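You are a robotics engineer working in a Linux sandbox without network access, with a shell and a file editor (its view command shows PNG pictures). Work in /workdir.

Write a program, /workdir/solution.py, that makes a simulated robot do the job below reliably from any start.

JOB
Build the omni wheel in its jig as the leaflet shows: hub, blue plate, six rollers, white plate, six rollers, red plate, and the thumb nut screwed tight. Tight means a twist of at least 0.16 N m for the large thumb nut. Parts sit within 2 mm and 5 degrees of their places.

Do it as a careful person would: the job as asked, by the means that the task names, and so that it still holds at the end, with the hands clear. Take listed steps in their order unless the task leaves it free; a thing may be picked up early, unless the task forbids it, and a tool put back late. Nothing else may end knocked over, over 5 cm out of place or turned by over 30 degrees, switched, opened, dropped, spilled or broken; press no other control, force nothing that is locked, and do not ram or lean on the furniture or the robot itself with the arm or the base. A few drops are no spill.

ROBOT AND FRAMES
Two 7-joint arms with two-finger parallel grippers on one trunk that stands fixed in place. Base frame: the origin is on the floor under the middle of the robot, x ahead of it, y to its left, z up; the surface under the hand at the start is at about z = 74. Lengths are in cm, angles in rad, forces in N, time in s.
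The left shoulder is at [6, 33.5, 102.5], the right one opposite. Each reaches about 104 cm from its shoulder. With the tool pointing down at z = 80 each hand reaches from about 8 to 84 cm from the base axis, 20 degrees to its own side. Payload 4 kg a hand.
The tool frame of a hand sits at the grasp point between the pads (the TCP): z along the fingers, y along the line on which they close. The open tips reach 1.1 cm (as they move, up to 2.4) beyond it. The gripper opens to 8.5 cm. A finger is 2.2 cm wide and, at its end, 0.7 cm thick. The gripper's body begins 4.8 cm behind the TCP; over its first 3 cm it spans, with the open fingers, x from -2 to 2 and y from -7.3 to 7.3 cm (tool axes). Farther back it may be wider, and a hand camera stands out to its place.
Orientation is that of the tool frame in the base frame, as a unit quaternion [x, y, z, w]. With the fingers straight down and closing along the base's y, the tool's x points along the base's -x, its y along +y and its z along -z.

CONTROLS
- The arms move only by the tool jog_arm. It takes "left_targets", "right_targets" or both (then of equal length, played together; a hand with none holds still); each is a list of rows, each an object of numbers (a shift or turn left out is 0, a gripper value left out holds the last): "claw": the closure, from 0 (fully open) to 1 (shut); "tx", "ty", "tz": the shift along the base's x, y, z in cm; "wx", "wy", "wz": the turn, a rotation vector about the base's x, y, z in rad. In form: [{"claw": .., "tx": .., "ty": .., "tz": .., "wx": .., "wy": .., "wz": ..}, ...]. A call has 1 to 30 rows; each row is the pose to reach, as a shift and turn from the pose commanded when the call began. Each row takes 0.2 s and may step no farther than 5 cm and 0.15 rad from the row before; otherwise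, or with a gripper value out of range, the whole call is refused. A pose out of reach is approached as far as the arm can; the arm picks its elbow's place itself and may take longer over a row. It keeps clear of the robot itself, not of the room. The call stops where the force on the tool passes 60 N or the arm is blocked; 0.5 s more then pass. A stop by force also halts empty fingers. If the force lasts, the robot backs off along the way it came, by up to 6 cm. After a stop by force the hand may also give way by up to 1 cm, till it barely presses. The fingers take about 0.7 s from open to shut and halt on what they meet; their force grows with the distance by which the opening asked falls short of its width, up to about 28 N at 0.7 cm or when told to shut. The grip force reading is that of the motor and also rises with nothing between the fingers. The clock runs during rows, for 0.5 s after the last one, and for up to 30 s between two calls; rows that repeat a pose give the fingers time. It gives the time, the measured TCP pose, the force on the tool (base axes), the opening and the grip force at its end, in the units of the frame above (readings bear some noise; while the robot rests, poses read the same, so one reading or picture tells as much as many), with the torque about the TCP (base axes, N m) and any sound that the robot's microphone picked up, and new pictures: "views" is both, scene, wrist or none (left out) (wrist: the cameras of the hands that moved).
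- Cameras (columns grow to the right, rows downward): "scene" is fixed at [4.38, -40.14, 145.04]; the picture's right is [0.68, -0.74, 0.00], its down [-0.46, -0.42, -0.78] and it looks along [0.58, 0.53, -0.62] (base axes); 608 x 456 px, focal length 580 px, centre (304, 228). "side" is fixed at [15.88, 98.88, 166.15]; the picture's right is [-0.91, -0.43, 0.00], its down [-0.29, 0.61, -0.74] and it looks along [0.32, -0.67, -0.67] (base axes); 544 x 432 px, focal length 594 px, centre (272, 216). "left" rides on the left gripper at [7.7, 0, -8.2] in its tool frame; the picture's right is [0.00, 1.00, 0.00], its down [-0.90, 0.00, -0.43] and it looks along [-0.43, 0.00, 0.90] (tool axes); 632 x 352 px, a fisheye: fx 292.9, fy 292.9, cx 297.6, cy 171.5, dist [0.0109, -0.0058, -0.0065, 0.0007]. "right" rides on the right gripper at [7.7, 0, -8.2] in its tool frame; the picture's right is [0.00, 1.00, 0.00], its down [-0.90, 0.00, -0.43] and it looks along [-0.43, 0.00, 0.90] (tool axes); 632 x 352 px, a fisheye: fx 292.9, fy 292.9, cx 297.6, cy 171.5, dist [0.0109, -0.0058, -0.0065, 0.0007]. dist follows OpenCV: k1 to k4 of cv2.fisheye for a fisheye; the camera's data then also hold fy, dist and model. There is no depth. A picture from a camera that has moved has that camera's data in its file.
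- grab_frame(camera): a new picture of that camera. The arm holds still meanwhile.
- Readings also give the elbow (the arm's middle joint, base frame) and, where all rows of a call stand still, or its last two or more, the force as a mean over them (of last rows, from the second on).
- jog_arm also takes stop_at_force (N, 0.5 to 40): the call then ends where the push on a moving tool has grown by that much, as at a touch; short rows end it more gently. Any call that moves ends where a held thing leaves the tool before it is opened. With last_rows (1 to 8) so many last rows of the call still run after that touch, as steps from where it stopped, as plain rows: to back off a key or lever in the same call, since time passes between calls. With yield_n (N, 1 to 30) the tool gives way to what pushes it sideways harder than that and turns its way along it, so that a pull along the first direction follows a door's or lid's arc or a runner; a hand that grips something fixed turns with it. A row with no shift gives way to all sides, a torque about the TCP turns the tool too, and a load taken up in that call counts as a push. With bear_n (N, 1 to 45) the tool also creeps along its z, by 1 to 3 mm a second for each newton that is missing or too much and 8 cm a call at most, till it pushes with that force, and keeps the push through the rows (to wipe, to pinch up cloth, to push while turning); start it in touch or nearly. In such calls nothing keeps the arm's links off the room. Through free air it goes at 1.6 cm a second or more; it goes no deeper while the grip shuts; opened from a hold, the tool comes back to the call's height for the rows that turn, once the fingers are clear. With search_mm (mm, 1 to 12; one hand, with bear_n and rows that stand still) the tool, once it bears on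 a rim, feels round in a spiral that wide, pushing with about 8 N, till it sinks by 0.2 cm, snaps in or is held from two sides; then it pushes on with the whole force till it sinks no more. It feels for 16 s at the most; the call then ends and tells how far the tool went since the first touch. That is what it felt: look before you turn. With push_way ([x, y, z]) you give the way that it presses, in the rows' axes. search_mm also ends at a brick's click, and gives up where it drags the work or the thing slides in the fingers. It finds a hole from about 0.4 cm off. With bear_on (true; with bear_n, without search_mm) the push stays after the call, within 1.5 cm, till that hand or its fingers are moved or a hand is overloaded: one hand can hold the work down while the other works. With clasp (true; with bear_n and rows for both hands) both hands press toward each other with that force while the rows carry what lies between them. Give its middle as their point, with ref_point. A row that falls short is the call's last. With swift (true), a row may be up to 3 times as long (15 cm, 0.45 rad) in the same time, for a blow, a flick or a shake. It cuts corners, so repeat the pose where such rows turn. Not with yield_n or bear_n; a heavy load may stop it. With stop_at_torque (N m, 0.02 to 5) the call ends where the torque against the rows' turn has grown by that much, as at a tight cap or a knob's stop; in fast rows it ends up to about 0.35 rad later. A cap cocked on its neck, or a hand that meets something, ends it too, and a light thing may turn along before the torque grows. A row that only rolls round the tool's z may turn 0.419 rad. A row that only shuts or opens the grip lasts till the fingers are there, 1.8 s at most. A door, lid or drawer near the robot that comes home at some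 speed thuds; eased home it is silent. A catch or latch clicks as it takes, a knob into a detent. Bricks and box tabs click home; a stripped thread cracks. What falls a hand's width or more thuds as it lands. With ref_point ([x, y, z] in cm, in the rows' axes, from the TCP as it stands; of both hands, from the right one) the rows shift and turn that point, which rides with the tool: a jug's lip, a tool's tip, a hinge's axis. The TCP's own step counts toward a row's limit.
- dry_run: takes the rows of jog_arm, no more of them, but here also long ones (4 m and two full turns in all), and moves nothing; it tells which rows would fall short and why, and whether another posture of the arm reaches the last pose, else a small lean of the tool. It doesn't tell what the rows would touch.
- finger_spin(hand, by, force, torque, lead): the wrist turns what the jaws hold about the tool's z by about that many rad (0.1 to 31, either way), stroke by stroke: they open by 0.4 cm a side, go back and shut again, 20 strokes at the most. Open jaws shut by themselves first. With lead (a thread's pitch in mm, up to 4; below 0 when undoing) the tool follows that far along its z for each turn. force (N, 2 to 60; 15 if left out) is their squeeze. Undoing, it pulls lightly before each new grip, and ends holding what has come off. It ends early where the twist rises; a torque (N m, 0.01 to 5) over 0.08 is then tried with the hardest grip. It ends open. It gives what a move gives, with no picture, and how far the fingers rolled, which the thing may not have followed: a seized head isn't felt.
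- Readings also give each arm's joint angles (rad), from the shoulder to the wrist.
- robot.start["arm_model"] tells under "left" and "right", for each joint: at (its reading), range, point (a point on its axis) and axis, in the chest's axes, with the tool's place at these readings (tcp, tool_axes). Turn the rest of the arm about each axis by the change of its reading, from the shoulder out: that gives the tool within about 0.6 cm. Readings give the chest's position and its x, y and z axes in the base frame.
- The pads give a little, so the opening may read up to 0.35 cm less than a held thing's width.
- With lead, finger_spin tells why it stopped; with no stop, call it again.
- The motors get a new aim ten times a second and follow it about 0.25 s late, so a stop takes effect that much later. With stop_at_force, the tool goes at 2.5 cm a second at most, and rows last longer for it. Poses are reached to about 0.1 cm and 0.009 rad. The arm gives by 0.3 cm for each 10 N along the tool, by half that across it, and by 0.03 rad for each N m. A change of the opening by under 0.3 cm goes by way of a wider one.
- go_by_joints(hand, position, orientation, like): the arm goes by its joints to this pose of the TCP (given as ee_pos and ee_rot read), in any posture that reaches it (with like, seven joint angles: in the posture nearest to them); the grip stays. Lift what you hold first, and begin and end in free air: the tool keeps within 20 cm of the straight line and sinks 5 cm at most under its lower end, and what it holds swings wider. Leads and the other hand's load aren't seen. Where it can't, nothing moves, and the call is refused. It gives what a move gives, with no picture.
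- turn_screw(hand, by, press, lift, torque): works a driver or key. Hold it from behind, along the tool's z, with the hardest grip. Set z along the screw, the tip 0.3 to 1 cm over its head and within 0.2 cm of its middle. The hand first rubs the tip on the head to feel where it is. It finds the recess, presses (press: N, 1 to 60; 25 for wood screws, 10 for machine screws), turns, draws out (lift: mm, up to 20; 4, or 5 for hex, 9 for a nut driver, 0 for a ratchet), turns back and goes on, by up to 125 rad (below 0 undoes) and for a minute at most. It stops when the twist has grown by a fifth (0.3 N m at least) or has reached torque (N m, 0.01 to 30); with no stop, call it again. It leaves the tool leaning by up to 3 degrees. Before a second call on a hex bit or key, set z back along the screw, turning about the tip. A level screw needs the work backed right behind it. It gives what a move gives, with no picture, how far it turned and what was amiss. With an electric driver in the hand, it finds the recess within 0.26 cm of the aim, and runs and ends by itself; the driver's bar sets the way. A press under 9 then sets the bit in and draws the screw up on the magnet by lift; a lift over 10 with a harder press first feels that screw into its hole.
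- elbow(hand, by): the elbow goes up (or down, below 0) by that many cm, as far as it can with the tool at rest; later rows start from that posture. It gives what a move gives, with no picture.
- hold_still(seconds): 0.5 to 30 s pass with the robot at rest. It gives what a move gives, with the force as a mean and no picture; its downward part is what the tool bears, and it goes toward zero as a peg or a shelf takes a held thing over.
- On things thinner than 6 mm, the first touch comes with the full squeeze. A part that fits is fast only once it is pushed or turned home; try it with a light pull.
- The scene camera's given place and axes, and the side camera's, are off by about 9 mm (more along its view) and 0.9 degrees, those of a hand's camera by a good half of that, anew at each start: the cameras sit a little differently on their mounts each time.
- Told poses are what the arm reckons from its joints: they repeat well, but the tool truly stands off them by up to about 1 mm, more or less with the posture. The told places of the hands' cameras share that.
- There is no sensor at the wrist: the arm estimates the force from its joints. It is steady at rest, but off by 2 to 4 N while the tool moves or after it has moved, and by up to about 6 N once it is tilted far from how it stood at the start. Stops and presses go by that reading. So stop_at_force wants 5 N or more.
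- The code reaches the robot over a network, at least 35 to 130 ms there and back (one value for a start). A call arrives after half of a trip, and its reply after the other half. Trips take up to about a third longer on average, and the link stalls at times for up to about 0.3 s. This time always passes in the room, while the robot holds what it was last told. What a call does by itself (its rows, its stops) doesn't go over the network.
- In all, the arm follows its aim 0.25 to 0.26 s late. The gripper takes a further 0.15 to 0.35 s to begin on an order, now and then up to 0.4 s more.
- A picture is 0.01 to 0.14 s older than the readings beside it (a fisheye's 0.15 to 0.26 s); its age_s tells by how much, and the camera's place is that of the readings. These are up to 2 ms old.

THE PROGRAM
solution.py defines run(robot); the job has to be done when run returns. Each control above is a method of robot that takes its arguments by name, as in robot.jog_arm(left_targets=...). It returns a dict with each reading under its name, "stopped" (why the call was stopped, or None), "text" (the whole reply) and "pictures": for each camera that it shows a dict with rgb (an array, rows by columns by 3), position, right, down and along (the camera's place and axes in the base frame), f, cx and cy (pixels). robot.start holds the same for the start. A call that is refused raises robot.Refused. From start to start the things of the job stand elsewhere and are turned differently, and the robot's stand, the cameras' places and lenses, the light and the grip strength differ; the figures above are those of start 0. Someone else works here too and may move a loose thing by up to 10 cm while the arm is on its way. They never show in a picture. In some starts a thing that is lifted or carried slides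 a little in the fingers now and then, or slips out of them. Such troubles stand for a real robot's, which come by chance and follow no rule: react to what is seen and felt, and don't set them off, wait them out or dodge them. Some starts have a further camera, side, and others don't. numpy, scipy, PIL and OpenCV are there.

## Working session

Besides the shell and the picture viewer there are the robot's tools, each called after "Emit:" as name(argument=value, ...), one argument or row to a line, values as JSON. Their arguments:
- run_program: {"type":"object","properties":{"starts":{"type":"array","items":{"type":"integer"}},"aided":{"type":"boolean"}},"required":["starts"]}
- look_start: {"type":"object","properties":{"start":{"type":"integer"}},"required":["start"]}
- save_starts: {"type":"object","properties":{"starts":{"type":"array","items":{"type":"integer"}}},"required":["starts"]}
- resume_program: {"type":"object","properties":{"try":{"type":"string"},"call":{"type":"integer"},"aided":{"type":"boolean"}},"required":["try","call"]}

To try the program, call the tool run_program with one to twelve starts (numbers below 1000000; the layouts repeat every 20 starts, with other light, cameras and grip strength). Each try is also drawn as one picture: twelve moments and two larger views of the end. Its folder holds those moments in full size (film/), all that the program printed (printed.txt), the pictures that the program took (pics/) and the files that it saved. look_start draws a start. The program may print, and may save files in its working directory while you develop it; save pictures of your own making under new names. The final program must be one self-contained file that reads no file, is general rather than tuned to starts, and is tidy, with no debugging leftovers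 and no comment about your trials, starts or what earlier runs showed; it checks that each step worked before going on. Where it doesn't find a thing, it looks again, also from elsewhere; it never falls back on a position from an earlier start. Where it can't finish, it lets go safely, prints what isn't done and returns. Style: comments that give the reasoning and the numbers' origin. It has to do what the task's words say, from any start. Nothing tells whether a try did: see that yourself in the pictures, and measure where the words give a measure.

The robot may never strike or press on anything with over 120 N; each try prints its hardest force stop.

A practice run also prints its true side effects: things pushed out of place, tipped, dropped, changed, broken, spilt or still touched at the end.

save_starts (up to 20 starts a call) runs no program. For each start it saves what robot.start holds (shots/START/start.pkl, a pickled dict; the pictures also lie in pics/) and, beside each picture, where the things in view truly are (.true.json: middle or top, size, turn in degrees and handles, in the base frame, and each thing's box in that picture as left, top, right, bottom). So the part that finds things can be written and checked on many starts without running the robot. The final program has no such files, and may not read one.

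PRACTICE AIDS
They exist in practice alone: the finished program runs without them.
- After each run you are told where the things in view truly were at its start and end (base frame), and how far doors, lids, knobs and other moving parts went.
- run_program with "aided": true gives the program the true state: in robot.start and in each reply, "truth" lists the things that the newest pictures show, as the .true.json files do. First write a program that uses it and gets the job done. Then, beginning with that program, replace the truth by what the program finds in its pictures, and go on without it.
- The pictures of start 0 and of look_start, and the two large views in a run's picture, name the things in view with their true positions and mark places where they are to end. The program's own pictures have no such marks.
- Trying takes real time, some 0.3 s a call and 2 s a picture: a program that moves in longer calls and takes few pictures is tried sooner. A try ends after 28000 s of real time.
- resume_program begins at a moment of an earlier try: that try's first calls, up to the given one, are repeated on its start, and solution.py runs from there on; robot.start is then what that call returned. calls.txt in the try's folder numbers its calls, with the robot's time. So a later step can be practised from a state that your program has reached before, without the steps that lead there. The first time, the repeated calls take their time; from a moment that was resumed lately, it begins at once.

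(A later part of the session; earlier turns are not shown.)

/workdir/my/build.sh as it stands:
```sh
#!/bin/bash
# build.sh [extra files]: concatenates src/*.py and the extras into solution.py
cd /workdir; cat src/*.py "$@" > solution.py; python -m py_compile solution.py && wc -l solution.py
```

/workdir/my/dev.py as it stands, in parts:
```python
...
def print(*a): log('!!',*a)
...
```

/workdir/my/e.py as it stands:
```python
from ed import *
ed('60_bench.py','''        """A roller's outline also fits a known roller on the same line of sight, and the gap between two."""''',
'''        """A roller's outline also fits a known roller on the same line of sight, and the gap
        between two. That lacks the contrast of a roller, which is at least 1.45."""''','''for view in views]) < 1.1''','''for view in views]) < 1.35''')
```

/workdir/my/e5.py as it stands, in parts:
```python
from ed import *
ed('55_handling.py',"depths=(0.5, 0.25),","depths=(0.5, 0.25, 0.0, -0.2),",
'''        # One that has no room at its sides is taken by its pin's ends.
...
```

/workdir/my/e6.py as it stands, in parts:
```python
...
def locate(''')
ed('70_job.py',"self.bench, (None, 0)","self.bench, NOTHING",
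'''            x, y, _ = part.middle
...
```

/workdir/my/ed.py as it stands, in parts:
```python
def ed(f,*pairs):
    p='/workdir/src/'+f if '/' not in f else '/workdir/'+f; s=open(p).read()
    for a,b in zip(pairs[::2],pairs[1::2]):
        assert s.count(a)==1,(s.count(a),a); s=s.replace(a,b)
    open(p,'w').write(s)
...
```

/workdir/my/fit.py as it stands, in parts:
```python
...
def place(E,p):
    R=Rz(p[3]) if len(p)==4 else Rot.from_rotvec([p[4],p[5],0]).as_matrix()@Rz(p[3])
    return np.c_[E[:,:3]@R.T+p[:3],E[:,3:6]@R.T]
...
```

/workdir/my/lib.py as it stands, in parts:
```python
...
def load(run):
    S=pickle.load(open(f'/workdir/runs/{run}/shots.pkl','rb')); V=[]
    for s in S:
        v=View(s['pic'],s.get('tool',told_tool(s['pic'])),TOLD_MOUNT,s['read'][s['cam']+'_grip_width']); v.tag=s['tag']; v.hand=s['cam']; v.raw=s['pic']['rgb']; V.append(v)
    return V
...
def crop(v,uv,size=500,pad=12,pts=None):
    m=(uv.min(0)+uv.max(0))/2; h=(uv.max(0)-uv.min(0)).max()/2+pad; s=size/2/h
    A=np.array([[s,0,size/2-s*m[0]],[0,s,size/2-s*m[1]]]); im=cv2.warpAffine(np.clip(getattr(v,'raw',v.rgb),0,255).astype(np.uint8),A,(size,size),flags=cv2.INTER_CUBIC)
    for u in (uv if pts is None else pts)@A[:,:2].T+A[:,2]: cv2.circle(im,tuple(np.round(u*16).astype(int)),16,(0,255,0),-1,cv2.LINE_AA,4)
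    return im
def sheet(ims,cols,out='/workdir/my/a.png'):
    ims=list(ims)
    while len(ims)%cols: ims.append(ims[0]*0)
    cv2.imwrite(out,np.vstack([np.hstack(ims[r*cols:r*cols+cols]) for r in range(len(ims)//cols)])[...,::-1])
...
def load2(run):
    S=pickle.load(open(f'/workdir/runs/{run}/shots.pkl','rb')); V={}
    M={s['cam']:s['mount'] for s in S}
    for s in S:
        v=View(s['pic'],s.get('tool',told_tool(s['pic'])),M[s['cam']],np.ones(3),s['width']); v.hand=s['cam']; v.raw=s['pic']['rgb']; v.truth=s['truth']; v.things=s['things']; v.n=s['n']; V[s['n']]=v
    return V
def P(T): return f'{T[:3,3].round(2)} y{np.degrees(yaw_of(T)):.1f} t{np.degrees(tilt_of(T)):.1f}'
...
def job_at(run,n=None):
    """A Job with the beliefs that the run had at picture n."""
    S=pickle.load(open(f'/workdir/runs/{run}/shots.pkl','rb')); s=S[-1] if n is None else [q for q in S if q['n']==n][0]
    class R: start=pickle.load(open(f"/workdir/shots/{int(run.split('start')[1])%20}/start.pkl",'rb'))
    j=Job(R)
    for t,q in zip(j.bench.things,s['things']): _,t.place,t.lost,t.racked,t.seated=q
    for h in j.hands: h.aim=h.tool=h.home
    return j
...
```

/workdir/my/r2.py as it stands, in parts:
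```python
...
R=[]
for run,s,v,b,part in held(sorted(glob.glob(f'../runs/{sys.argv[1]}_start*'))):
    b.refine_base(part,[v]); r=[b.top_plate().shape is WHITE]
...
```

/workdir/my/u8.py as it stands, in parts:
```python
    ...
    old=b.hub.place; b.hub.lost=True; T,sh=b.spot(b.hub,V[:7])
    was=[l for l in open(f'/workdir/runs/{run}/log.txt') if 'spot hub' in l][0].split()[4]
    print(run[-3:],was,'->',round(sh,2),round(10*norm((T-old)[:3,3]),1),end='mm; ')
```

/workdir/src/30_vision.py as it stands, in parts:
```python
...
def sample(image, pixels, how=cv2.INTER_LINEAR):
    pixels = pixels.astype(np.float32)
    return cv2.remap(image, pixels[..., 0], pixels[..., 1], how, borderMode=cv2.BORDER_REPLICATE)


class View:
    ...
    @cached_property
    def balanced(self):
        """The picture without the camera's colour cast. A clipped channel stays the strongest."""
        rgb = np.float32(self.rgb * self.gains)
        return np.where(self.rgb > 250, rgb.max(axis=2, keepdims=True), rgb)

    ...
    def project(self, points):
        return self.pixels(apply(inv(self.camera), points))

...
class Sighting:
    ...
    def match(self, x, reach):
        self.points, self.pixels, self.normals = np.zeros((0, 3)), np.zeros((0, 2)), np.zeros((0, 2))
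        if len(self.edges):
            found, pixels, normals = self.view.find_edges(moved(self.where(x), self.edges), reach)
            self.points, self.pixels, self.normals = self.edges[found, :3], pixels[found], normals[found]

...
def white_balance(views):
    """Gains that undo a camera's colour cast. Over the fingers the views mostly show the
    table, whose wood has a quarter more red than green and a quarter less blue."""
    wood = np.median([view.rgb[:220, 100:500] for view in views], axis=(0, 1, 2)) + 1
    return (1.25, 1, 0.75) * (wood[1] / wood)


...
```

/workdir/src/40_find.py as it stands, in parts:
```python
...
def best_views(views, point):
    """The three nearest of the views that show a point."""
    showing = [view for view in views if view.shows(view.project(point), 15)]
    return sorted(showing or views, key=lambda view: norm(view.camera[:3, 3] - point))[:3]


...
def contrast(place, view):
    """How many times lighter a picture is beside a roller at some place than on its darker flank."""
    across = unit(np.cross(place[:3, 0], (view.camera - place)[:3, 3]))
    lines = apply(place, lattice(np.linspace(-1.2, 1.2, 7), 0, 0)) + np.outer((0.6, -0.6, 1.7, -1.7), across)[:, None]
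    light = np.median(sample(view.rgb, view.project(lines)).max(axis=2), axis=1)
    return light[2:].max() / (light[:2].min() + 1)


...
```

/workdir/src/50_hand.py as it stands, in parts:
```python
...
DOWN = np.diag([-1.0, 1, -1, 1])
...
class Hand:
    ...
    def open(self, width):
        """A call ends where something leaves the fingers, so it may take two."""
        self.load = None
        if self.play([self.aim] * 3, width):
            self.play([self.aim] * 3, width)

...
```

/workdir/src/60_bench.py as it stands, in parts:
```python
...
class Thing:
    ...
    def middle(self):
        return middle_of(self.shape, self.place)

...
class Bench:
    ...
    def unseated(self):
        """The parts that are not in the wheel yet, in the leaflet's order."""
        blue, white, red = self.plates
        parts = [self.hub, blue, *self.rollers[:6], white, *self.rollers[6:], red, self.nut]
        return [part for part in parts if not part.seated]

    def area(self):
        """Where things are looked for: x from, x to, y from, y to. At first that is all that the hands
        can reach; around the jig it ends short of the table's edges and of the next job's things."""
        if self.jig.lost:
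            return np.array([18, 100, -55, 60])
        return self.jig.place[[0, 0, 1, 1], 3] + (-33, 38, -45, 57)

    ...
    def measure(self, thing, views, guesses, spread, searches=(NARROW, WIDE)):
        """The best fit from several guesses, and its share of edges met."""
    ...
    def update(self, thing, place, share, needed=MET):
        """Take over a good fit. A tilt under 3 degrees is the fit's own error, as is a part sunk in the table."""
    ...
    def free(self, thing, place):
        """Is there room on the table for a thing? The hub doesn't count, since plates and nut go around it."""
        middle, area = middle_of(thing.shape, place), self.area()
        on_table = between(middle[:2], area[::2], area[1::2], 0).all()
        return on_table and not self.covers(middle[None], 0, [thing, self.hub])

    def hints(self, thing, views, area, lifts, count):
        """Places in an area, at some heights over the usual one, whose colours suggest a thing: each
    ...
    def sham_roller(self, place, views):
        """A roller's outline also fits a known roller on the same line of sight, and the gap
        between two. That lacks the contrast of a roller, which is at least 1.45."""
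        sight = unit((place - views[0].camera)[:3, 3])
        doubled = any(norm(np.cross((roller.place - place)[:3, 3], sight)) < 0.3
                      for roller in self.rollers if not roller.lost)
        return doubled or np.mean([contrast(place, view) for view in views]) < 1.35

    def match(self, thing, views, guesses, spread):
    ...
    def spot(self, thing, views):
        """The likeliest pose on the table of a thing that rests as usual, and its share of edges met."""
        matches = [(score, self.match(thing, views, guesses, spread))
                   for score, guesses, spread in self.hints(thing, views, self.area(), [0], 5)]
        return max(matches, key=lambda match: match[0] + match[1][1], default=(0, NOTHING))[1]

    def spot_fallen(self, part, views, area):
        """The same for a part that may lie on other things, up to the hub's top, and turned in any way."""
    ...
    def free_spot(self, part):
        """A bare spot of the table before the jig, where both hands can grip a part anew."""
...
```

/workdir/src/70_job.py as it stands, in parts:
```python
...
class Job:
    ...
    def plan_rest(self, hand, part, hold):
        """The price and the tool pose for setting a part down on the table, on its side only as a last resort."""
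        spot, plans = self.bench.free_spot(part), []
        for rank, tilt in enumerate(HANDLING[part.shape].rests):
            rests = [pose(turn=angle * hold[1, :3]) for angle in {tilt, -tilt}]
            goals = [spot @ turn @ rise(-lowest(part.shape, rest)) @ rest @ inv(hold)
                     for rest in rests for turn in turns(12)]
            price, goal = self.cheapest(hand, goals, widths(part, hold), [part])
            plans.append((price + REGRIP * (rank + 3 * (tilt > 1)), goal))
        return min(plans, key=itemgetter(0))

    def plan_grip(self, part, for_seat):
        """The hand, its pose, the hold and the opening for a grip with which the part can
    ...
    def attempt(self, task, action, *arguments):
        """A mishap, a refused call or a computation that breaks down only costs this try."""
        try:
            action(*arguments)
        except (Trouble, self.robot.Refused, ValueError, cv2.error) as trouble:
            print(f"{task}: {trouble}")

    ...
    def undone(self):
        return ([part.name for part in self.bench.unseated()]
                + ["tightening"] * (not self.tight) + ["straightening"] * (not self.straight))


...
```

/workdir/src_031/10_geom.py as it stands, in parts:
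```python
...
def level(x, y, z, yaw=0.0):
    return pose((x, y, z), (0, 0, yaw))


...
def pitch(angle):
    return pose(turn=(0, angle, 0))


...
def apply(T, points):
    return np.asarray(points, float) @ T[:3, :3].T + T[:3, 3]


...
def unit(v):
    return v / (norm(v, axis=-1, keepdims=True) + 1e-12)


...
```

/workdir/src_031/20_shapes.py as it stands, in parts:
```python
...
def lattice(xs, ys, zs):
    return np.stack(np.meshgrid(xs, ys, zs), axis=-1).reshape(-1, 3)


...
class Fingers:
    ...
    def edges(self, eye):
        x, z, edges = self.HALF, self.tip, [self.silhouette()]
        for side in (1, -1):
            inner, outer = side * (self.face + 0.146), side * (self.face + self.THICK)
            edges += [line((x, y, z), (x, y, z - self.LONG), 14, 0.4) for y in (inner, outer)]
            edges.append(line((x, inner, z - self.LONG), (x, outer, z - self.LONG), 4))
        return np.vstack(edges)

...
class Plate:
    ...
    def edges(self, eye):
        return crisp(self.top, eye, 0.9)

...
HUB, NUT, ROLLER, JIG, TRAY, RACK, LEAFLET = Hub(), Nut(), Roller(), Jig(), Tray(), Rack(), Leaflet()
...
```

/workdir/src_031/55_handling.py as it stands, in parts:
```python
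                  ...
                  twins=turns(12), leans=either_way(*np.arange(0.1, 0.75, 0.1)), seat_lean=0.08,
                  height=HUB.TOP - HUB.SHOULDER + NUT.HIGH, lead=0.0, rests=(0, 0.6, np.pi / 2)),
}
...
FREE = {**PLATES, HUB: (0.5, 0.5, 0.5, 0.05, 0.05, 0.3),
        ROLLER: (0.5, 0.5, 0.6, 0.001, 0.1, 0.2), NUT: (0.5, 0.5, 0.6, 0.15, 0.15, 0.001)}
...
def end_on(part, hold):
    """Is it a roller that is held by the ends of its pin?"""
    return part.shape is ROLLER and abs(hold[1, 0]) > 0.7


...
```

View /workdir/my/a.png

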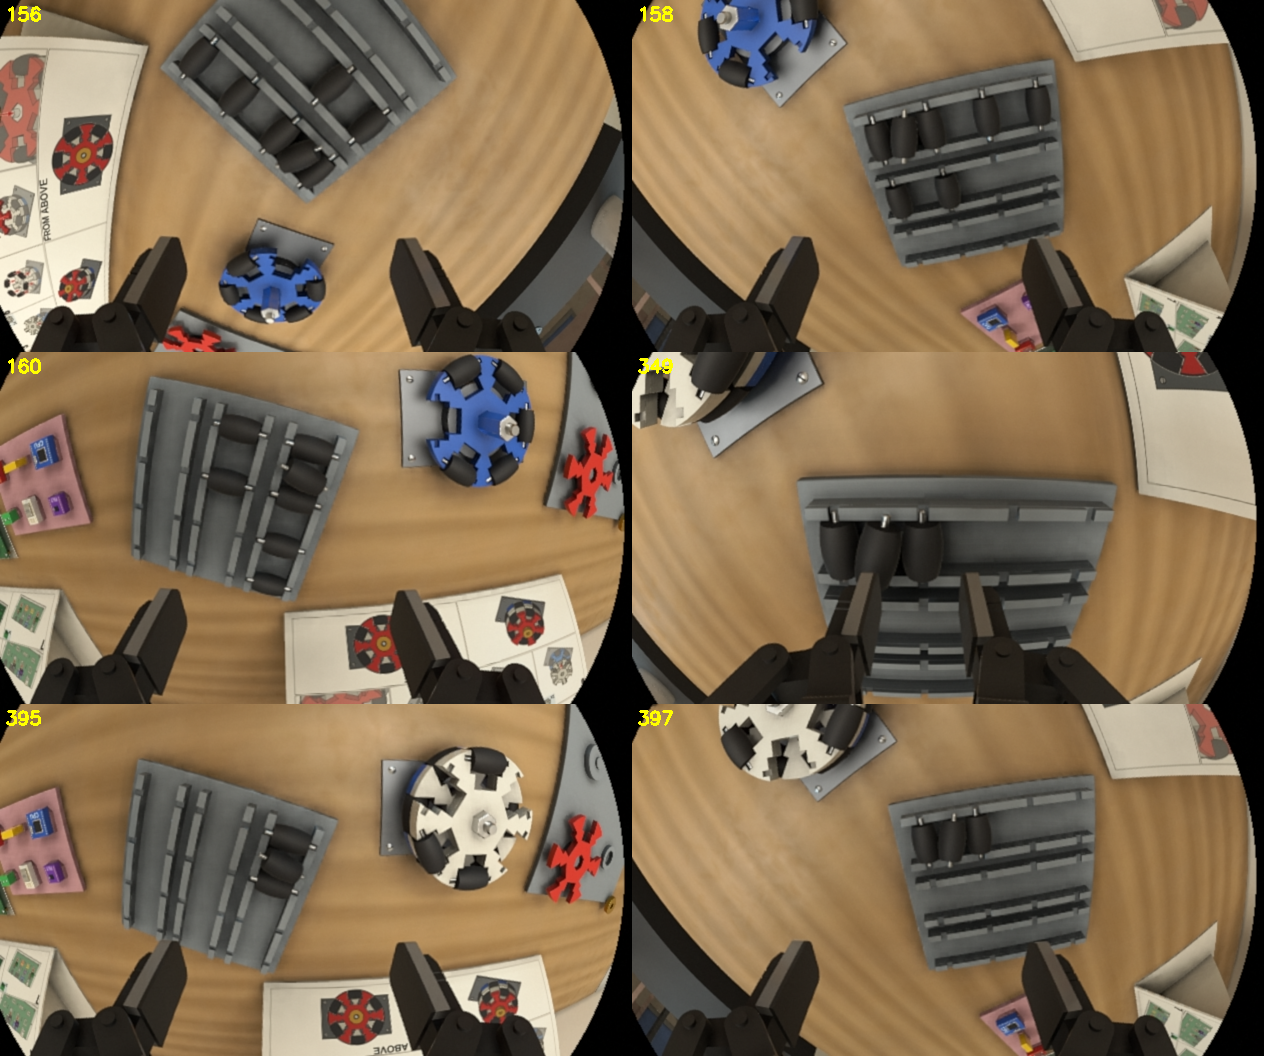

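```bash
cd /workdir/my; cat > v2.py <<'E'
from lib import *
run='032_start212'; V=load2(run)
for ns in ([156,158,160],[395,397,399]):
    j=job_at(run,ns[-1]); b=j.bench; part=[r for r in b.rollers if r.name=='roller 6'][0]; part.lost=True; views=[V[n] for n in ns]
    q=[t for t in views[0].truth if t['name']=='roller' and abs(t['centre'][0]-63.3)<.6 and abs(t['centre'][1]+21.6)<.8][0]; print(q['centre'],q['yaw'],q['tilt'])
    c=np.array(q['centre'])
    G=[level(*c,np.radians(66+d))@pitch(p) for d in(-8,0,8) for p in (0,.25,-.25)]
    T,sh=b.measure(part,views,G,FREE[ROLLER]); print(P(T),sh,'contrast',[contrast(T,v) for v in views],'free',b.free(part,T),'sham',b.sham_roller(T,views))
    H=b.hints(part,views,c[[0,0,1,1]]+(-16,16,-16,16),(0,1.5,3,4.5),60); d=[norm(h[1][0][:3,3]-c) for h in H]; print(len(H),np.argsort(d)[:3],np.sort(d)[:3])
E
python v2.py; cat v1_0.txt v1_1.txt
```

```text
[63.3, -21.6, 77.0] -56.0 80
[ 63.31 -21.64  76.96] y52.6 t9.4 0.7342657342657343 contrast [np.float32(1.4246274), np.float32(1.192363), np.float32(1.0346887)] free True sham True
60 [23 29 45] [0.64  2.608 2.835]
[63.3, -21.6, 77.0] -56.0 80
[ 63.3  -21.67  76.98] y51.6 t9.2 0.7482993197278912 contrast [np.float32(1.2928641), np.float32(1.0823599), np.float32(1.0621951)] free True sham True
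60 [ 6 35 54] [2.156 2.441 2.482]
```

```bash
cd /workdir/my; sleep 545; cat v1_0.txt v1_1.txt; grep -l contrast *.py; grep -c "spot_fallen roller" ../runs/0{13,14,15,17,18,19,20,21,26,30,32}*/log.txt | grep -v ':0' | sed 's/..\/runs\///; s/\/log.txt//' | tr '\n' ' '
```

```text
t31 [1.02 0.96 1.13 0.9 ] thumb nut:0.52>0.52/0mm 31s
t48 [0.91 1.05 0.92 1.11] 26s
t72 [1.07 0.91 1.03 0.9 ] rack:0.88>0.81/4mm 28s
t77 [0.92 1.08 0.95 1.05] 29s
207 [1.04 0.97 1.12 0.96] 27s
t60 [0.96 1.1  0.95 1.09] 28s
213 [0.95 1.08 0.93 1.06] 28s
t11 [1.07 0.92 1.06 0.95] thumb nut:0.49>0.51/2mm 32s
t91 [1.02 1.   1.07 0.94] thumb nut:0.54>0.54/0mm 32s
203 [1.06 0.93 1.06 0.93] 32s
t85 [1.01 1.12 0.99 1.05] 27s
t95 [0.96 1.07 0.93 1.05] 30s
t61 [0.96 1.07 1.03 1.03] 29s
212 [1.01 1.1  1.   1.04] 30s
t82 [1.02 0.96 1.04 0.94] 31s
t55 [1.   1.08 1.05 1.04] 29s
t44 [0.99 0.98 1.05 0.94] 29s
202 [1.04 0.99 1.07 0.97] thumb nut:0.62>0.51/10mm 34s
t89 [0.94 1.13 0.95 1.09] 29s
t92 [1.13 0.94 1.04 0.98] 27s
t49 [0.95 1.11 0.99 1.04] 27s
t83 [1.08 0.91 1.04 0.94] leaflet:0.94>0.93/4mm 30s
t68 [1.03 0.98 0.94 1.1 ] 26s
t14 [0.97 1.06 0.96 1.11] 26s
t67 [0.97 1.11 0.98 1.07] 28s
t30 [0.96 1.03 0.95 1.08] 29s
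t56 [0.96 1.08 0.99 1.02] 32s
t36 [0.94 1.06 0.99 1.  ] 30s
t17 [1.03 0.98 1.07 0.94] 30s
t34 [0.95 1.06 0.95 1.04] 29s
t37 [0.96 1.07 0.99 1.03] 28s
t53 [0.97 1.06 0.96 1.03] 28s
t84 [0.94 1.03 1.01 0.95] 32s
205 [0.98 1.07 1.01 1.03] 30s
t66 [1.07 0.98 1.07 0.97] 27s
t40 [0.96 1.05 0.98 1.03] 33s
e.py
f3.py
v2.py
014_start80:3 014_start83:8 014_start84:3 014_start87:1 014_start91:2 014_start93:2 014_start94:2 014_start96:1 014_start98:4 015_start81:14 015_start82:5 015_start83:16 015_start85:5 015_start86:7 015_start88:4 015_start89:11 015_start92:8 015_start95:5 015_start97:16 017_start63:6 017_start64:7 017_start70:9 017_start71:6 017_start72:5 017_start73:3 017_start81:10 017_start83:4 017_start85:8 017_start97:6 018_start55:1 026_start114:2 026_start117:1 030_start209:1 032_start201:1 032_start210:10 032_start212:41 032_start213:3 grep: ../runs/019*/log.txt: No such file or directory
grep: ../runs/020*/log.txt: No such file or directory
```

```bash
cd /workdir/my; grep "thumb nut" ../runs/030_start202/log.txt | head -8 | cut -c1-140; cat f3.py
cat > v3.py <<'E'
from lib import *
import sys
run=sys.argv[1]; V=list(load2(run).values())[:7]; j=job_at(run,list(load2(run))[7]); b=j.bench; b.nut.lost=True; ims=[]
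for k in range(2):
    for score,g,sp in b.hints(b.nut,V,b.area(),[0],5):
        T,sh=b.match(b.nut,V,g,sp); print(k,round(float(score),2),g[0][:2,3],T is not None and P(T),round(sh,2))
    T,sh=b.spot(b.nut,V)
    for v in best_views(V,T[:3,3]):
        e=NUT.edges((inv(T)@v.camera)[:3,3]); ims.append(crop(v,v.project(apply(T,e[:,:3])),300))
    for h in('right','left'):
        own=[v for v in V if v.hand==h]; g=white_balance(own)
        for v in own: v.gains=g; v.__dict__.pop('balanced',0)
sheet(ims,3)
E
python v3.py 030_start202
```

```text
[17] spot thumb nut True 0.62 (92.02,18.72,75.30) y179.9 t0.5 
[312] == ['thumb nut'] 532s
[316] refine thumb nut 0.89 (92.19,18.78,75.25) y179.9 t0.4 
[318] == ['thumb nut'] 544s
[323] == ['thumb nut'] 559s
[327] refine thumb nut 0.97 (46.29,-0.08,75.19) y29.9 t0.6 
[331] refine thumb nut 0.98 (46.30,-0.12,75.25) y29.9 t0.2 
[333] == ['thumb nut'] 573s
from lib import *
C=pickle.load(open('f2.pkl','rb')); cur=None
for c in C:
    if c['run']!=cur: cur=c['run']; V=load2(cur)
    c['c']=np.mean([contrast(c['T'],V[n]) for n in c['ns']])
print('true',np.sort([c['c'] for c in C if c['err']<.5])[:12])
print('false left',[(round(c['s'],2),round(float(c['c']),1)) for c in sorted(C,key=lambda c:-c['s']) if c['err']>1 and c['c']>1.1 and c['line']>.3 and c['s']>.6])
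0 0.6 [91.276 18.922] [92.02 18.72 75.3 ] y179.9 t0.5 0.62
0 0.3 [ 94.476 -28.678] [ 94.48 -28.68  74.7 ] y180.0 t180.0 0.0
0 0.11 [102.076 -37.078] [102.08 -37.08  74.7 ] y180.0 t180.0 0.0
1 0.59 [91.076 19.122] [91.26 18.99 75.93] y0.0 t2.2 0.51
1 0.29 [ 94.476 -28.678] [ 94.48 -28.68  74.7 ] y180.0 t180.0 0.0
1 0.1 [102.076 -37.078] [102.08 -37.08  74.7 ] y180.0 t180.0 0.0
```

View /workdir/my/a.png

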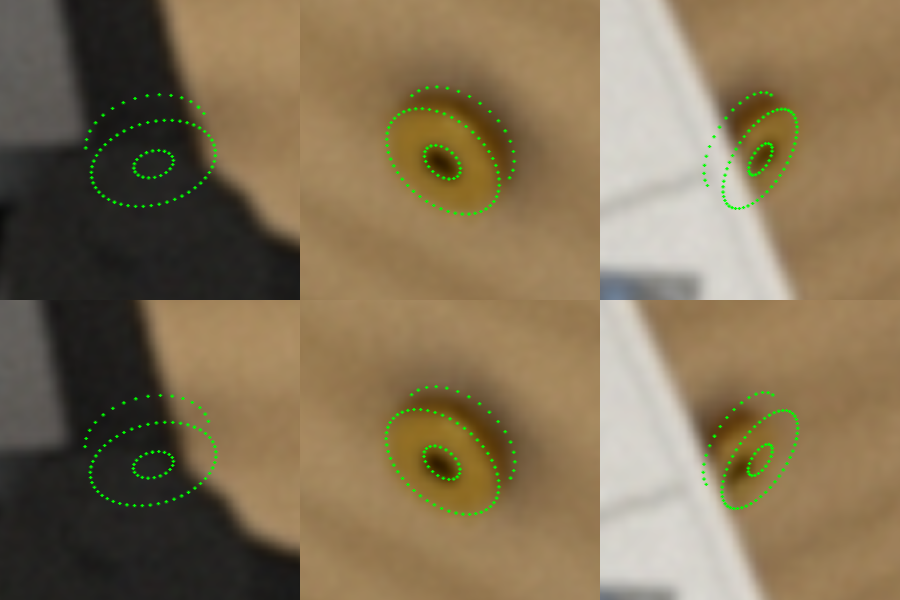

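```bash
cd /workdir/my; cat f2.py; cat > v4.py <<'E'
from lib import *
C=pickle.load(open('f2.pkl','rb')); cur=None; print(len(C),C[0].keys())
def flank(place,view):
    across = unit(np.cross(place[:3, 0], (view.camera - place)[:3, 3]))
    lines = apply(place, lattice(np.linspace(-1.2, 1.2, 7), 0, 0)) + np.outer((0.6, -0.6, 0, 1.7, -1.7), across)[:, None]
    return np.median(sample(view.rgb, view.project(lines)).max(axis=2), axis=1)
for c in C:
    if c['run']!=cur: cur=c['run']; V=load2(cur)
    c['c']=np.mean([contrast(c['T'],V[n]) for n in c['ns']]); c['f']=np.mean([flank(c['T'],V[n]) for n in c['ns']],0)
    R=[t[1] for t in V[c['ns'][0]].things if t[0].startswith('roller') and not t[2]]
    c['near']=np.sort([norm((T-c['T'])[:3,3]) for T in R])[:2]
for c in [c for c in sorted(C,key=lambda c:-c['s']) if c['err']>1 and c['c']<1.35 and c['line']>.3][:25]: print(c['run'],round(c['s'],2),round(float(c['c']),2),c['f'].round(),c['near'].round(1),P(c['T']))
E
python v4.py
```

```text
from lib import *
C=sum([pickle.load(open(f'f1_{k}.pkl','rb')) for k in (0,1)],[]); cur=None; out=[]
for c in C:
    if c['run']!=cur: cur=c['run']; V=load2(cur)
    vs=[V[n] for n in c['ns']]; T=c['T']; ratios=[]; ins=[]
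    known=[q[1][:3,3] for q in V[c['n']].things if q[0].startswith('roller') and not q[2]]
    for v in vs:
        eye=v.camera[:3,3]; side=unit(np.cross(T[:3,0],eye-T[:3,3]))
        g=lambda d:np.median(sample(v.rgb,v.project(apply(T,lattice(np.linspace(-1.2,1.2,7),0,0))[None]+np.array(d)[:,None,None]*side)).max(-1))
        i=g([-.6,-.3,0,.3,.6]); o=max(g([1.5,1.8]),g([-1.5,-1.8])); ratios.append(o/i); ins.append(i)
    eye=vs[0].camera[:3,3]; d=unit(T[:3,3]-eye)
    c['line']=min(norm(np.cross(k-eye,d)) for k in known); c['ratio']=ratios; c['ins']=ins
    uv=vs[0].project(T[:3,3]+arc(4,0,12)[:,:3]); e=ROLLER.edges(apply(inv(T),eye))
    c['im']=crop(vs[0],uv,125,0,vs[0].project(apply(T,e[::3,:3])))
pickle.dump(C,open('f2.pkl','wb'))
F=[c for c in C if c['err']>1.0]; G=[c for c in C if c['err']<.5]
print(len(F),len(G))
print('true line',np.sort([c['line'] for c in G])[:12]); print('true ratio',np.sort([np.mean(c['ratio']) for c in G])[:12]); print('true ratio min',np.sort([np.min(c['ratio']) for c in G])[:12])
F.sort(key=lambda c:-c['s']); ims=[]
for c in F[:60]:
    im=c['im'].copy(); cv2.putText(im,f"{c['s']:.2f} L{c['line']:.1f} n{len(c['ns'])}",(2,11),0,.4,(255,255,0)); cv2.putText(im,' '.join(f'{r:.1f}' for r in c['ratio']),(2,121),0,.4,(255,255,0)); ims.append(im)
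sheet(ims,10)
332 dict_keys(['run', 'n', 'ns', 'T', 's', 'name', 'err', 'line', 'ratio', 'ins', 'im'])
015_start97 0.79 1.08 [74. 75. 69. 64. 67.] [13.4 20.4] [54.77 14.67 82.45] y110.3 t72.2
014_start83 0.77 0.93 [41. 48. 61. 23. 38.] [2.4 2.5] [ 48.38 -25.91  75.52] y-66.4 t57.6
015_start97 0.73 1.01 [76. 75. 70. 64. 64.] [13.5 20.4] [54.98 14.85 82.23] y-152.6 t116.1
015_start83 0.73 0.72 [66. 57. 68. 40. 27.] [2.2 2.5] [ 40.11 -29.41  75.65] y118.8 t124.9
015_start83 0.7 0.7 [52. 65. 59. 27. 37.] [2.4 2.4] [ 50.87 -31.32  75.61] y-66.5 t105.5
015_start97 0.68 0.93 [53. 48. 52. 45. 40.] [2.1 2.6] [ 60.2  -16.96  76.7 ] y-125.2 t115.0
015_start97 0.67 0.82 [47. 52. 55. 32. 39.] [2.2 3.3] [ 60.76 -16.75  76.  ] y47.0 t51.1
015_start83 0.67 0.81 [62. 62. 65. 42. 28.] [2.3 2.3] [ 50.84 -31.39  76.28] y-66.0 t134.6
015_start97 0.66 0.94 [53. 48. 52. 45. 40.] [2.  2.7] [ 60.18 -16.93  76.74] y-125.1 t142.8
015_start92 0.62 0.84 [51. 56. 57. 42. 42.] [2.2 2.5] [ 67.62 -22.93  76.72] y-117.6 t105.5
015_start92 0.62 0.76 [55. 51. 60. 32. 40.] [2.2 2.5] [ 63.53 -21.5   75.82] y65.0 t58.6
015_start97 0.61 0.92 [53. 48. 52. 45. 41.] [2.1 2.6] [ 60.22 -16.95  76.74] y-124.1 t70.9
015_start97 0.6 1.25 [107.  85.  66.  41. 108.] [3.3 4. ] [ 70.03 -20.63  76.04] y-32.0 t144.1
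015_start83 0.6 0.7 [56. 50. 64. 35. 24.] [2.1 2.6] [ 44.44 -27.68  75.81] y113.0 t120.9
014_start80 0.6 0.94 [51. 47. 54. 44. 39.] [2.1 2.6] [ 58.16 -10.23  76.53] y-114.7 t115.7
015_start83 0.58 1.01 [77. 71. 82. 59. 59.] [6.2 6.8] [ 42.74 -30.79  81.95] y-66.0 t105.1
015_start97 0.58 0.92 [53. 48. 53. 45. 39.] [2.1 2.6] [ 60.22 -17.03  76.6 ] y-128.3 t114.7
015_start81 0.58 0.94 [ 64. 122.  70.  49.  60.] [2.5 3.3] [ 64.57 -24.65  76.95] y21.1 t28.8
015_start92 0.57 0.83 [101.  82.  60.  44.  69.] [3.  4.1] [ 69.41 -21.36  75.55] y-23.6 t22.4
014_start80 0.57 0.95 [51. 47. 54. 44. 39.] [2.1 2.6] [ 58.15 -10.23  76.54] y-115.0 t168.8
015_start92 0.57 1.28 [72. 52. 68. 37. 63.] [6.1 6.7] [ 65.44 -18.77  81.12] y-15.0 t142.8
015_start83 0.56 0.63 [61. 71. 69. 36. 28.] [2.3 2.4] [ 50.89 -31.38  75.85] y-65.3 t138.7
015_start92 0.55 0.7 [ 99. 118. 111.  56.  69.] [10.8 11.3] [67.6   8.33 75.86] y178.2 t12.0
015_start81 0.55 0.69 [75. 75. 78. 42. 48.] [2.3 2.3] [ 55.16 -21.73  76.31] y100.2 t33.8
014_start80 0.55 0.95 [46. 50. 54. 39. 44.] [2.  2.6] [ 58.15 -10.19  76.57] y66.9 t104.9
```

```bash
cd /workdir/my; python - <<'E'
from ed import *
ed('60_bench.py','''        """A roller's outline also fits a known roller on the same line of sight, and the gap
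        between two. That lacks the contrast of a roller, which is at least 1.45."""
        sight = unit((place - views[0].camera)[:3, 3])
        doubled = any(norm(np.cross((roller.place - place)[:3, 3], sight)) < 0.3
                      for roller in self.rollers if not roller.lost)
        return doubled or np.mean([contrast(place, view) for view in views]) < 1.35
''','''        """A roller's outline also fits a known roller on the same line of sight, and the gap between two.
        That lacks a roller's contrast, which is at least 1.45, or 1.15 where it lies wedged between others."""
        sight = unit((place - views[0].camera)[:3, 3])
        offsets = [(roller.place - place)[:3, 3] for roller in self.rollers if not roller.lost]
        doubled = any(norm(np.cross(offset, sight)) < 0.3 for offset in offsets)
        wedged = sum(norm(offset) < 3 for offset in offsets) > 1
        return doubled or np.mean([contrast(place, view) for view in views]) < (1.05 if wedged else 1.35)
''')
E
cat > v5.py <<'E'
from lib import *
run='032_start212'; V=load2(run)
for ns in ([156,158,160],[182,184,186]):
    j=job_at(run,ns[-1]); b=j.bench; part=[r for r in b.rollers if r.name=='roller 6'][0]; part.lost=True; views=[V[n] for n in ns]
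    T,sh=b.spot_fallen(part,views,part.middle[[0,0,1,1]]+(-16,16,-16,16)); print(P(T),sh); b.update(part,T,sh)
    try:
        h,g,hold,o=j.plan_grip(part,True); print(h.side,P(g@DOWN),hold[:3,3],o,end_on(part,hold))
    except Trouble as e: print(e)
E
python v5.py; cat stress4.py; cat stress3.py | head -60
```

```text
[ 63.32 -21.63  77.01] y-127.3 t112.1 0.75177304964539
right [ 62.06 -23.64  79.67] y-129.6 t13.2 [1.75  0.    3.098] 2.95 False
[ 63.35 -21.66  77.  ] y50.1 t77.4 0.7297297297297297
right [ 62.09 -23.5   79.77] y-132.2 t10.6 [1.75  0.    3.098] 3.4 False

# ---- stress: deliberate drops of hub and nut
RNG=[]; DROPPED=Counter()
_seat=Job.seat
def seat(self):
    if not RNG: RNG.append(np.random.default_rng(int(abs(self.hands[0].mount[:3,3]).sum()*1e6)))
    h=self.hand; p=h.load; rng=RNG[0]
    if DROPPED[p]<{HUB:2,NUT:2}.get(p.shape,0) and self.plan_seat(h,p,h.hold)[1] is not None:
        DROPPED[p]+=1; play=h.play
        def drop(poses,width=None,**o):
            del h.play; k=int(rng.integers(2,max(3,len(poses)-2))); play(poses[:k]); log('DROP',p.name,k,len(poses),P(p.place))
            h.robot.jog_arm(**{h.side+'_targets':[dict(claw=1-(h.width+.5)/FULL_OPENING)]*2})
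            play([h.aim]*3,0); play([h.aim]*3,0); return play(poses[k:])
        h.play=drop
    try: return _seat(self)
    finally: h.__dict__.pop('play',None)
Job.seat=seat
hook(Job,'grasp',before=lambda s,*a:log('opening',s.hand.width))

# ---- stress: deliberate drops and misplaced rollers
undo=lambda j:None
RNG=[]; DROPPED=Counter()
_seat=Job.seat
def seat(self):
    if not RNG: RNG.append(np.random.default_rng(int(abs(self.hands[0].mount[:3,3]).sum()*1e6)))
    h=self.hand; p=h.load; rng=RNG[0]
    if not DROPPED[p] and rng.random()<(0 if p.shape is ROLLER else .7):
        DROPPED[p]+=1; play=h.play
        def drop(poses,width=None,**o):
            del h.play; k=int(rng.integers(2,max(3,len(poses)-2))); play(poses[:k]); log('DROP',p.name,k,len(poses),P(p.place))
            h.robot.jog_arm(**{h.side+'_targets':[dict(claw=1-(h.width+.5)/FULL_OPENING)]*2})
            play([h.aim]*3,0); play([h.aim]*3,0); return play(poses[k:])
        h.play=drop
    try: return _seat(self)
    finally: h.__dict__.pop('play',None)
Job.seat=seat
_ins=Job.insert
def insert(self,goal):
    p=self.hand.load
    if p.shape is ROLLER and not DROPPED[p] and RNG[0].random()<0:
        DROPPED[p]+=1; log('SKEW',p.name); _ins(self,goal@level(RNG[0].choice([-.15,.15]),0,0)); return True
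    return _ins(self,goal)
Job.insert=insert
```

```bash
cd /workdir/my; grep -n -B3 'no hand' ../runs/032_start210/log.txt | grep -e nut | head -8 | cut -c1-140; python - <<'E'
from ed import *
ed('55_handling.py','rests=(0, 0.6, np.pi / 2)),','rests=(0, 0.6, np.pi / 2, np.pi)),')
ed('70_job.py','''        """The price and the tool pose for setting a part down on the table, on its side only as a last resort."""
''','''        """The price and the tool pose for setting a part down on the table: upright if the grip allows,
        else on its side, and upside down only to get it out of a corner."""
''','(rank + 3 * (tilt > 1))','(rank + 3 * int(tilt))')
E
ls ../runs/031*; diff <(cat ../src_031/*.py dev.py) ../runs/031*/solution.py | head -40
```

```text
303-[568] spot_fallen thumb nut True 0.85 (62.73,-2.98,73.80) y180.0 t178.6 
304-[568] check thumb nut False 0.85 (-81.2,-23.4,-84.3)mm(178.6,3.7,-0.1)  twist-2.2
305-[568] == ['thumb nut'] 1368s
306:[568] !! thumb nut: no hand can get at it
308-[574] spot_fallen thumb nut True 0.85 (62.71,-2.99,73.87) y52.3 t178.8 
309-[574] check thumb nut False 0.85 (-20.3,-81.8,-83.6)mm(-150.6,96.4,0.1)  twist-2.2
310-[574] == ['thumb nut'] 1386s
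311:[574] !! thumb nut: no hand can get at it
calls.txt
film
film.png
log.txt
pics
printed.txt
shots.pkl
solution.py
1825c1825
<     pic=self.robot.grab_frame(camera=self.side)["pictures"][self.side]; v=View(pic,self.tool,self.mount,self.gains,self.width); v.n=NCALL[0]
---
>     pic=self.robot.grab_frame(camera=self.side)["pictures"][self.side]; v=View(pic,self.tool,self.mount,self.width); v.n=NCALL[0]
```

```bash
cd /workdir/my; cat > v6.py <<'E'
from lib import *
import time
j=job_at('032_start210',570); b=j.bench; part=b.nut; part.lost=False; print(P(part.place),P(b.jig.place),P(b.leaflet.place))
def go():
    t=time.time()
    try:
        h,g,hold,o=j.plan_grip(part,True); r=j.plan_rest(h,part,hold); print(h.side,P(g@DOWN),hold[:3,3],o,'rest',round(r[0]),P(r[1]@hold),round(time.time()-t)); return r[1]@hold
    except Trouble as e: print(e)
T=go()
if T is not None: part.place=T; go()
part.place=b.free_spot(part)@pitch(np.pi); go()
for d in ((-12,10),(0,12),(-5,-11),(10,10),(12,-3),(-20,30)):
    part.place=level(*(b.jig.place[:2,3]+d),74)@pitch(np.pi); print(d,b.free(part,part.place),end=' '); go()
E
python v6.py; head -12 ../runs/031*/log.txt | cut -c1-130
```

```text
[62.73 -2.98 74.02] y180.0 t178.6 [54.49 -5.04 74.38] y89.8 t0.0 [76.67 -6.31 74.15] y-4.1 t0.0
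right [62.78 -3.05 76.56] y-3.6 t2.0 [-0.011  0.     2.541] 5.199999999999999 rest 183 [36.49 -5.04 74.05] y30.0 t180.0 4
right [37.02 -5.98 76.46] y-60.4 t49.8 [-1.144  0.     2.381] 5.199999999999999 rest 93 [36.49 -5.04 75.61] y59.2 t90.0 5
right [37.1  -6.11 76.54] y-60.0 t49.8 [-1.144  0.     2.581] 5.199999999999999 rest 93 [36.49 -5.04 75.61] y59.2 t90.0 5
(-12, 10) True left [41.74  4.53 76.72] y30.0 t40.1 [ 1.09  -0.     2.635] 5.199999999999999 rest 96 [36.49 -5.04 75.57] y170.3 t90.0 6
(0, 12) True right [54.89  6.27 76.54] y-60.0 t0.0 [0.8   0.    2.541] 3.95 rest 183 [36.49 -5.04 74.05] y-150.0 t180.0 4
(-5, -11) True right [ 48.74 -15.6   76.72] y-30.0 t40.1 [1.09  0.    2.635] 3.95 rest 96 [36.49 -5.04 75.61] y-58.0 t90.0 5
(10, 10) True right [63.74  5.4  76.72] y-30.0 t40.1 [1.09  0.    2.635] 5.199999999999999 rest 96 [36.49 -5.04 75.61] y-58.0 t90.0 5
(12, -3) True right [66.49 -9.27 76.54] y-90.0 t49.8 [-1.144  0.     2.581] 5.199999999999999 rest 93 [36.49 -5.04 75.61] y59.2 t90.0 5
(-20, 30) True left [35.23 25.4  76.72] y-150.0 t40.1 [ 1.09  -0.     2.635] 5.199999999999999 rest 96 [36.49 -5.04 75.57] y170.3 t90.0 2
[17] spot leaflet True 0.92 (82.49,8.93,74.15) y2.8 t0.5 
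[17] spot jig True 0.90 (59.45,4.95,74.29) y89.8 t0.1 
[17] spot rack True 0.85 (53.38,-15.42,76.29) y79.5 t0.1 
[17] spot blue plate True 0.76 (58.01,24.71,77.09) y26.7 t0.2 
[17] spot white plate True 0.82 (58.77,38.24,78.55) y56.7 t0.3 
[17] spot red plate True 0.81 (70.98,23.95,76.97) y56.9 t0.9 
[17] spot tray True 0.89 (64.56,31.11,75.00) y86.8 t0.0 
[17] spot thumb nut True 0.86 (73.11,-1.11,75.32) y0.0 t1.6 
[17] spot hub True 0.55 (51.03,-3.83,76.14) y179.3 t102.8 
[17] survey [np.float64(0.93), np.float64(0.93)]
[17] == ['hub'] 100s
[21] refine hub 0.74 (51.14,-3.85,76.05) y-174.3 t101.8 
```

```bash
cd /workdir/my; cat > mkshim.py <<'E'
import pickle,sys,base64
from lib import *
D={}
for run,n in (('032_start212',156),('032_start210',570)):
    S=pickle.load(open(f'/workdir/runs/{run}/shots.pkl','rb')); s=[q for q in S if q['n']==n][0]; V=list(load2(run).values())[:7]
    D[run]=s['things'],{q['cam']:q['mount'] for q in S},{h:white_balance([v for v in V if v.hand==h]) for h in('left','right')}
open('shim.py','w').write(f'''
import base64
STATE=pickle.loads(base64.b64decode({base64.b64encode(pickle.dumps(D[sys.argv[1]]))!r}))
def build(self):
    for t,q in zip(self.bench.things,STATE[0]): _,t.place,t.lost,t.racked,t.seated=q
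    for h in self.hands: h.mount,h.mount_share,h.gains=STATE[1][h.side],.9,STATE[2][h.side]
    self.hand=max(self.hands,key=lambda h:norm(h.tool-h.home))
    first=self.bench.unseated()[0]
    for k in range(12):
        if first.seated and first.shape is ROLLER or not self.undone(): break
        self.attempt(self.undone()[0], self.step)
Job.build=build
''')
E
python mkshim.py 032_start212; cd ..; my/build.sh my/dev.py my/shim.py; sed -n '152,157p' runs/032_start212/calls.txt | cut -c1-120;  sed -n '567,571p' runs/032_start210/calls.txt | cut -c1-120
```

```text
1910 solution.py
152 316.8 s jog_arm
153 318.0 s jog_arm
154 319.8 s jog_arm
155 325.4 s jog_arm
156 325.5 s grab_frame
157 330.6 s jog_arm
567 1368.1 s jog_arm
568 1368.2 s grab_frame
569 1375.8 s jog_arm
570 1375.9 s grab_frame
571 1381.0 s jog_arm
```

Emit:
resume_program(
  try="032_start212",
  call=154,
)

```text
start 212: the program ran to its end; ended at 500 s after 54 calls; force stops 0; side effects: none; picture: runs/033_start212/film.png
truly, at the start (base frame, cm): hex hub middle [74.0, -8.5, 77.2], turned -89.0 degrees; lower plate middle [52.0, 16.7, 76.5], turned -100.0 degrees; roller middle [69.3, -37.2, 76.2], turned 157.0 degrees; roller middle [65.0, -35.4, 76.2], turned 157.0 degrees; roller middle [60.8, -33.6, 76.2], turned 157.0 degrees; roller middle [56.6, -31.8, 76.2], turned 157.0 degrees; roller middle [71.6, -31.7, 76.2], turned 157.0 degrees; roller middle [67.4, -29.9, 76.2], turned 157.0 degrees; middle plate middle [54.4, 30.1, 77.2], turned -100.0 degrees; roller middle [63.2, -28.1, 76.2], turned 157.0 degrees; roller middle [58.9, -26.3, 76.2], turned 157.0 degrees; roller middle [74.0, -26.2, 76.2], turned 157.0 degrees; roller middle [69.7, -24.3, 76.2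], turned 157.0 degrees; roller middle [65.5, -22.5, 76.2], turned 157.0 degrees; roller middle [61.3, -20.7, 76.2], turned 157.0 degrees; upper plate middle [64.8, 14.4, 76.4], turned -100.0 degrees
truly, at the end (base frame, cm): hex hub middle [59.5, -5.0, 77.7], turned -90.0 degrees; lower plate middle [59.5, -5.0, 76.3], turned -91.0 degrees; roller middle [64.0, -2.5, 76.5], turned -151.0 degrees; roller middle [55.0, -7.5, 76.5], turned -151.0 degrees; roller middle [63.9, -7.7, 76.5], turned 149.0 degrees; roller middle [55.1, -2.3, 76.5], turned 148.0 degrees; roller middle [59.6, 0.1, 76.5], turned -91.0 degrees; roller middle [59.4, -10.2, 76.5], turned 89.0 degrees; middle plate middle [54.4, 30.1, 77.2], turned -100.0 degrees; roller middle [63.2, -28.1, 76.2], turned 157.0 degrees; roller middle [58.9, -26.2, 76.2], turned 157.0 degrees; roller middle [74.0, -26.2, 76.2], turned 157.0 degrees; roller middle [69.7, -24.3, 76.2], turned 157.0 degrees; roller middle [65.4, -22.5, 76.2], turned -23.0 degrees; roller middle [61.3, -20.7, 76.2], turned 157.0 degrees; upper plate middle [64.8, 14.5, 76.4], turned -100.0 degrees
```

```bash
cd /workdir/my; grep -v settle ../runs/033_start212/log.txt | cut -c1-130; python mkshim.py 032_start210; cd ..; my/build.sh my/dev.py my/shim.py
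```

```text
[0] == ['roller 6'] 0s
[6] spot_fallen roller 6 True 0.74 (63.31,-21.60,76.98) y-127.6 t42.4 
[6] check roller 6 False 0.74 (-41.4,113.4,5.1)mm(43.7,6.5,55.7)  twist0.3
[6] == ['roller 6'] 336s
[10] refine roller 6 0.72 (63.29,-21.65,77.05) y-127.0 t13.5 
[14] refine roller 6 0.71 (63.44,-21.54,77.27) y-127.8 t12.9 
[18] refine roller 6 0.66 (63.43,-21.57,77.22) y-128.6 t8.0 
[18] grip right lean2 roll2.5 hold(0.00,0.00,2.56)
[20] width 1.63
[22] !! roller 6: the grip missed
[22] == ['roller 6'] 400s
[28] spot_fallen roller 6 True 0.73 (63.34,-21.65,77.01) y-129.1 t105.0 
[28] check roller 6 False 0.73 (-41.7,113.9,5.3)mm(101.1,41.2,44.8)  twist0.3
[28] == ['roller 6'] 417s
[32] refine roller 6 0.73 (63.36,-21.65,77.10) y-128.6 t9.3 
[36] refine roller 6 0.78 (63.40,-21.59,77.20) y-128.9 t12.5 
[40] refine roller 6 0.78 (63.41,-21.57,77.18) y-128.5 t12.2 
[41] grip right lean1 roll2.4 hold(0.88,0.00,2.54)
[43] width 1.84
[43] == ['roller 6'] 479s
[45] held 0.92 (-0.8,-0.0,1.6) (-0.0,0.3,0.0)  base 0.92
[50] insert True (-0.2,0.1,3.4) lean11
[53] check roller 6 True 0.83 (-0.5,0.1,2.9)mm(-0.0,-0.1,0.7)  twist-0.1
[54] !! Not done: white plate, roller 7, roller 8, roller 9, roller 10, roller 11, roller 12, red plate, thumb nut, tightening, st
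[54] cpu 113.14 pics 20
1910 solution.py
```

Emit:
resume_program(
  try="032_start210",
  call=568,
)

```text
start 210: the program ran to its end; ended at 1718 s after 85 calls; force stops 0; side effects: none; picture: runs/034_start210/film.png
truly, at the start (base frame, cm): hex hub middle [53.2, 4.3, 75.9], turned 15.0 degrees; lower plate middle [48.3, 12.0, 76.5], turned -58.0 degrees; roller middle [62.6, -31.3, 76.2], turned -165.0 degrees; roller middle [58.2, -32.5, 76.2], turned -165.0 degrees; roller middle [53.7, -33.7, 76.2], turned -165.0 degrees; roller middle [49.3, -35.0, 76.2], turned -165.0 degrees; roller middle [61.0, -25.5, 76.2], turned -165.0 degrees; roller middle [56.6, -26.7, 76.2], turned -165.0 degrees; middle plate middle [42.8, 24.3, 77.2], turned -66.0 degrees; roller middle [52.2, -28.0, 76.2], turned -165.0 degrees; roller middle [47.7, -29.2, 76.2], turned -165.0 degrees; roller middle [59.4, -19.7, 76.2], turned -165.0 degrees; roller middle [55.0, -20.9, 76.2], turned -165.0 degrees; roller middle [50.6, -22.2, 76.2], turned -165.0 degrees; roller middle [46.1, -23.4, 76.2], turned -165.0 degrees; upper plate middle [60.2, 17.3, 76.4], turned -66.0 degrees
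truly, at the end (base frame, cm): hex hub middle [54.5, -5.0, 77.7], turned -33.0 degrees; lower plate middle [54.5, -5.0, 76.3], turned -155.0 degrees; roller middle [59.1, -2.8, 76.5], turned 25.0 degrees; roller middle [49.8, -7.2, 76.5], turned -155.0 degrees; roller middle [58.8, -7.9, 76.5], turned -35.0 degrees; roller middle [54.9, 0.1, 76.5], turned 85.0 degrees; roller middle [54.1, -10.1, 76.5], turned -95.0 degrees; roller middle [50.3, -2.0, 76.5], turned 145.0 degrees; middle plate middle [54.5, -5.0, 78.0], turned -95.0 degrees; roller middle [57.5, -0.7, 78.9], turned -125.0 degrees; roller middle [51.6, -9.3, 78.9], turned 55.0 degrees; roller middle [59.7, -5.4, 78.9], turned 176.0 degrees; roller middle [49.4, -4.5, 78.9], turned 175.0 degrees; roller middle [56.7, -9.6, 78.9], turned 115.0 degrees; roller middle [52.3, -0.3, 78.9], turned -65.0 degrees; upper plate middle [54.5, -5.0, 79.6], turned -35.0 degrees
```

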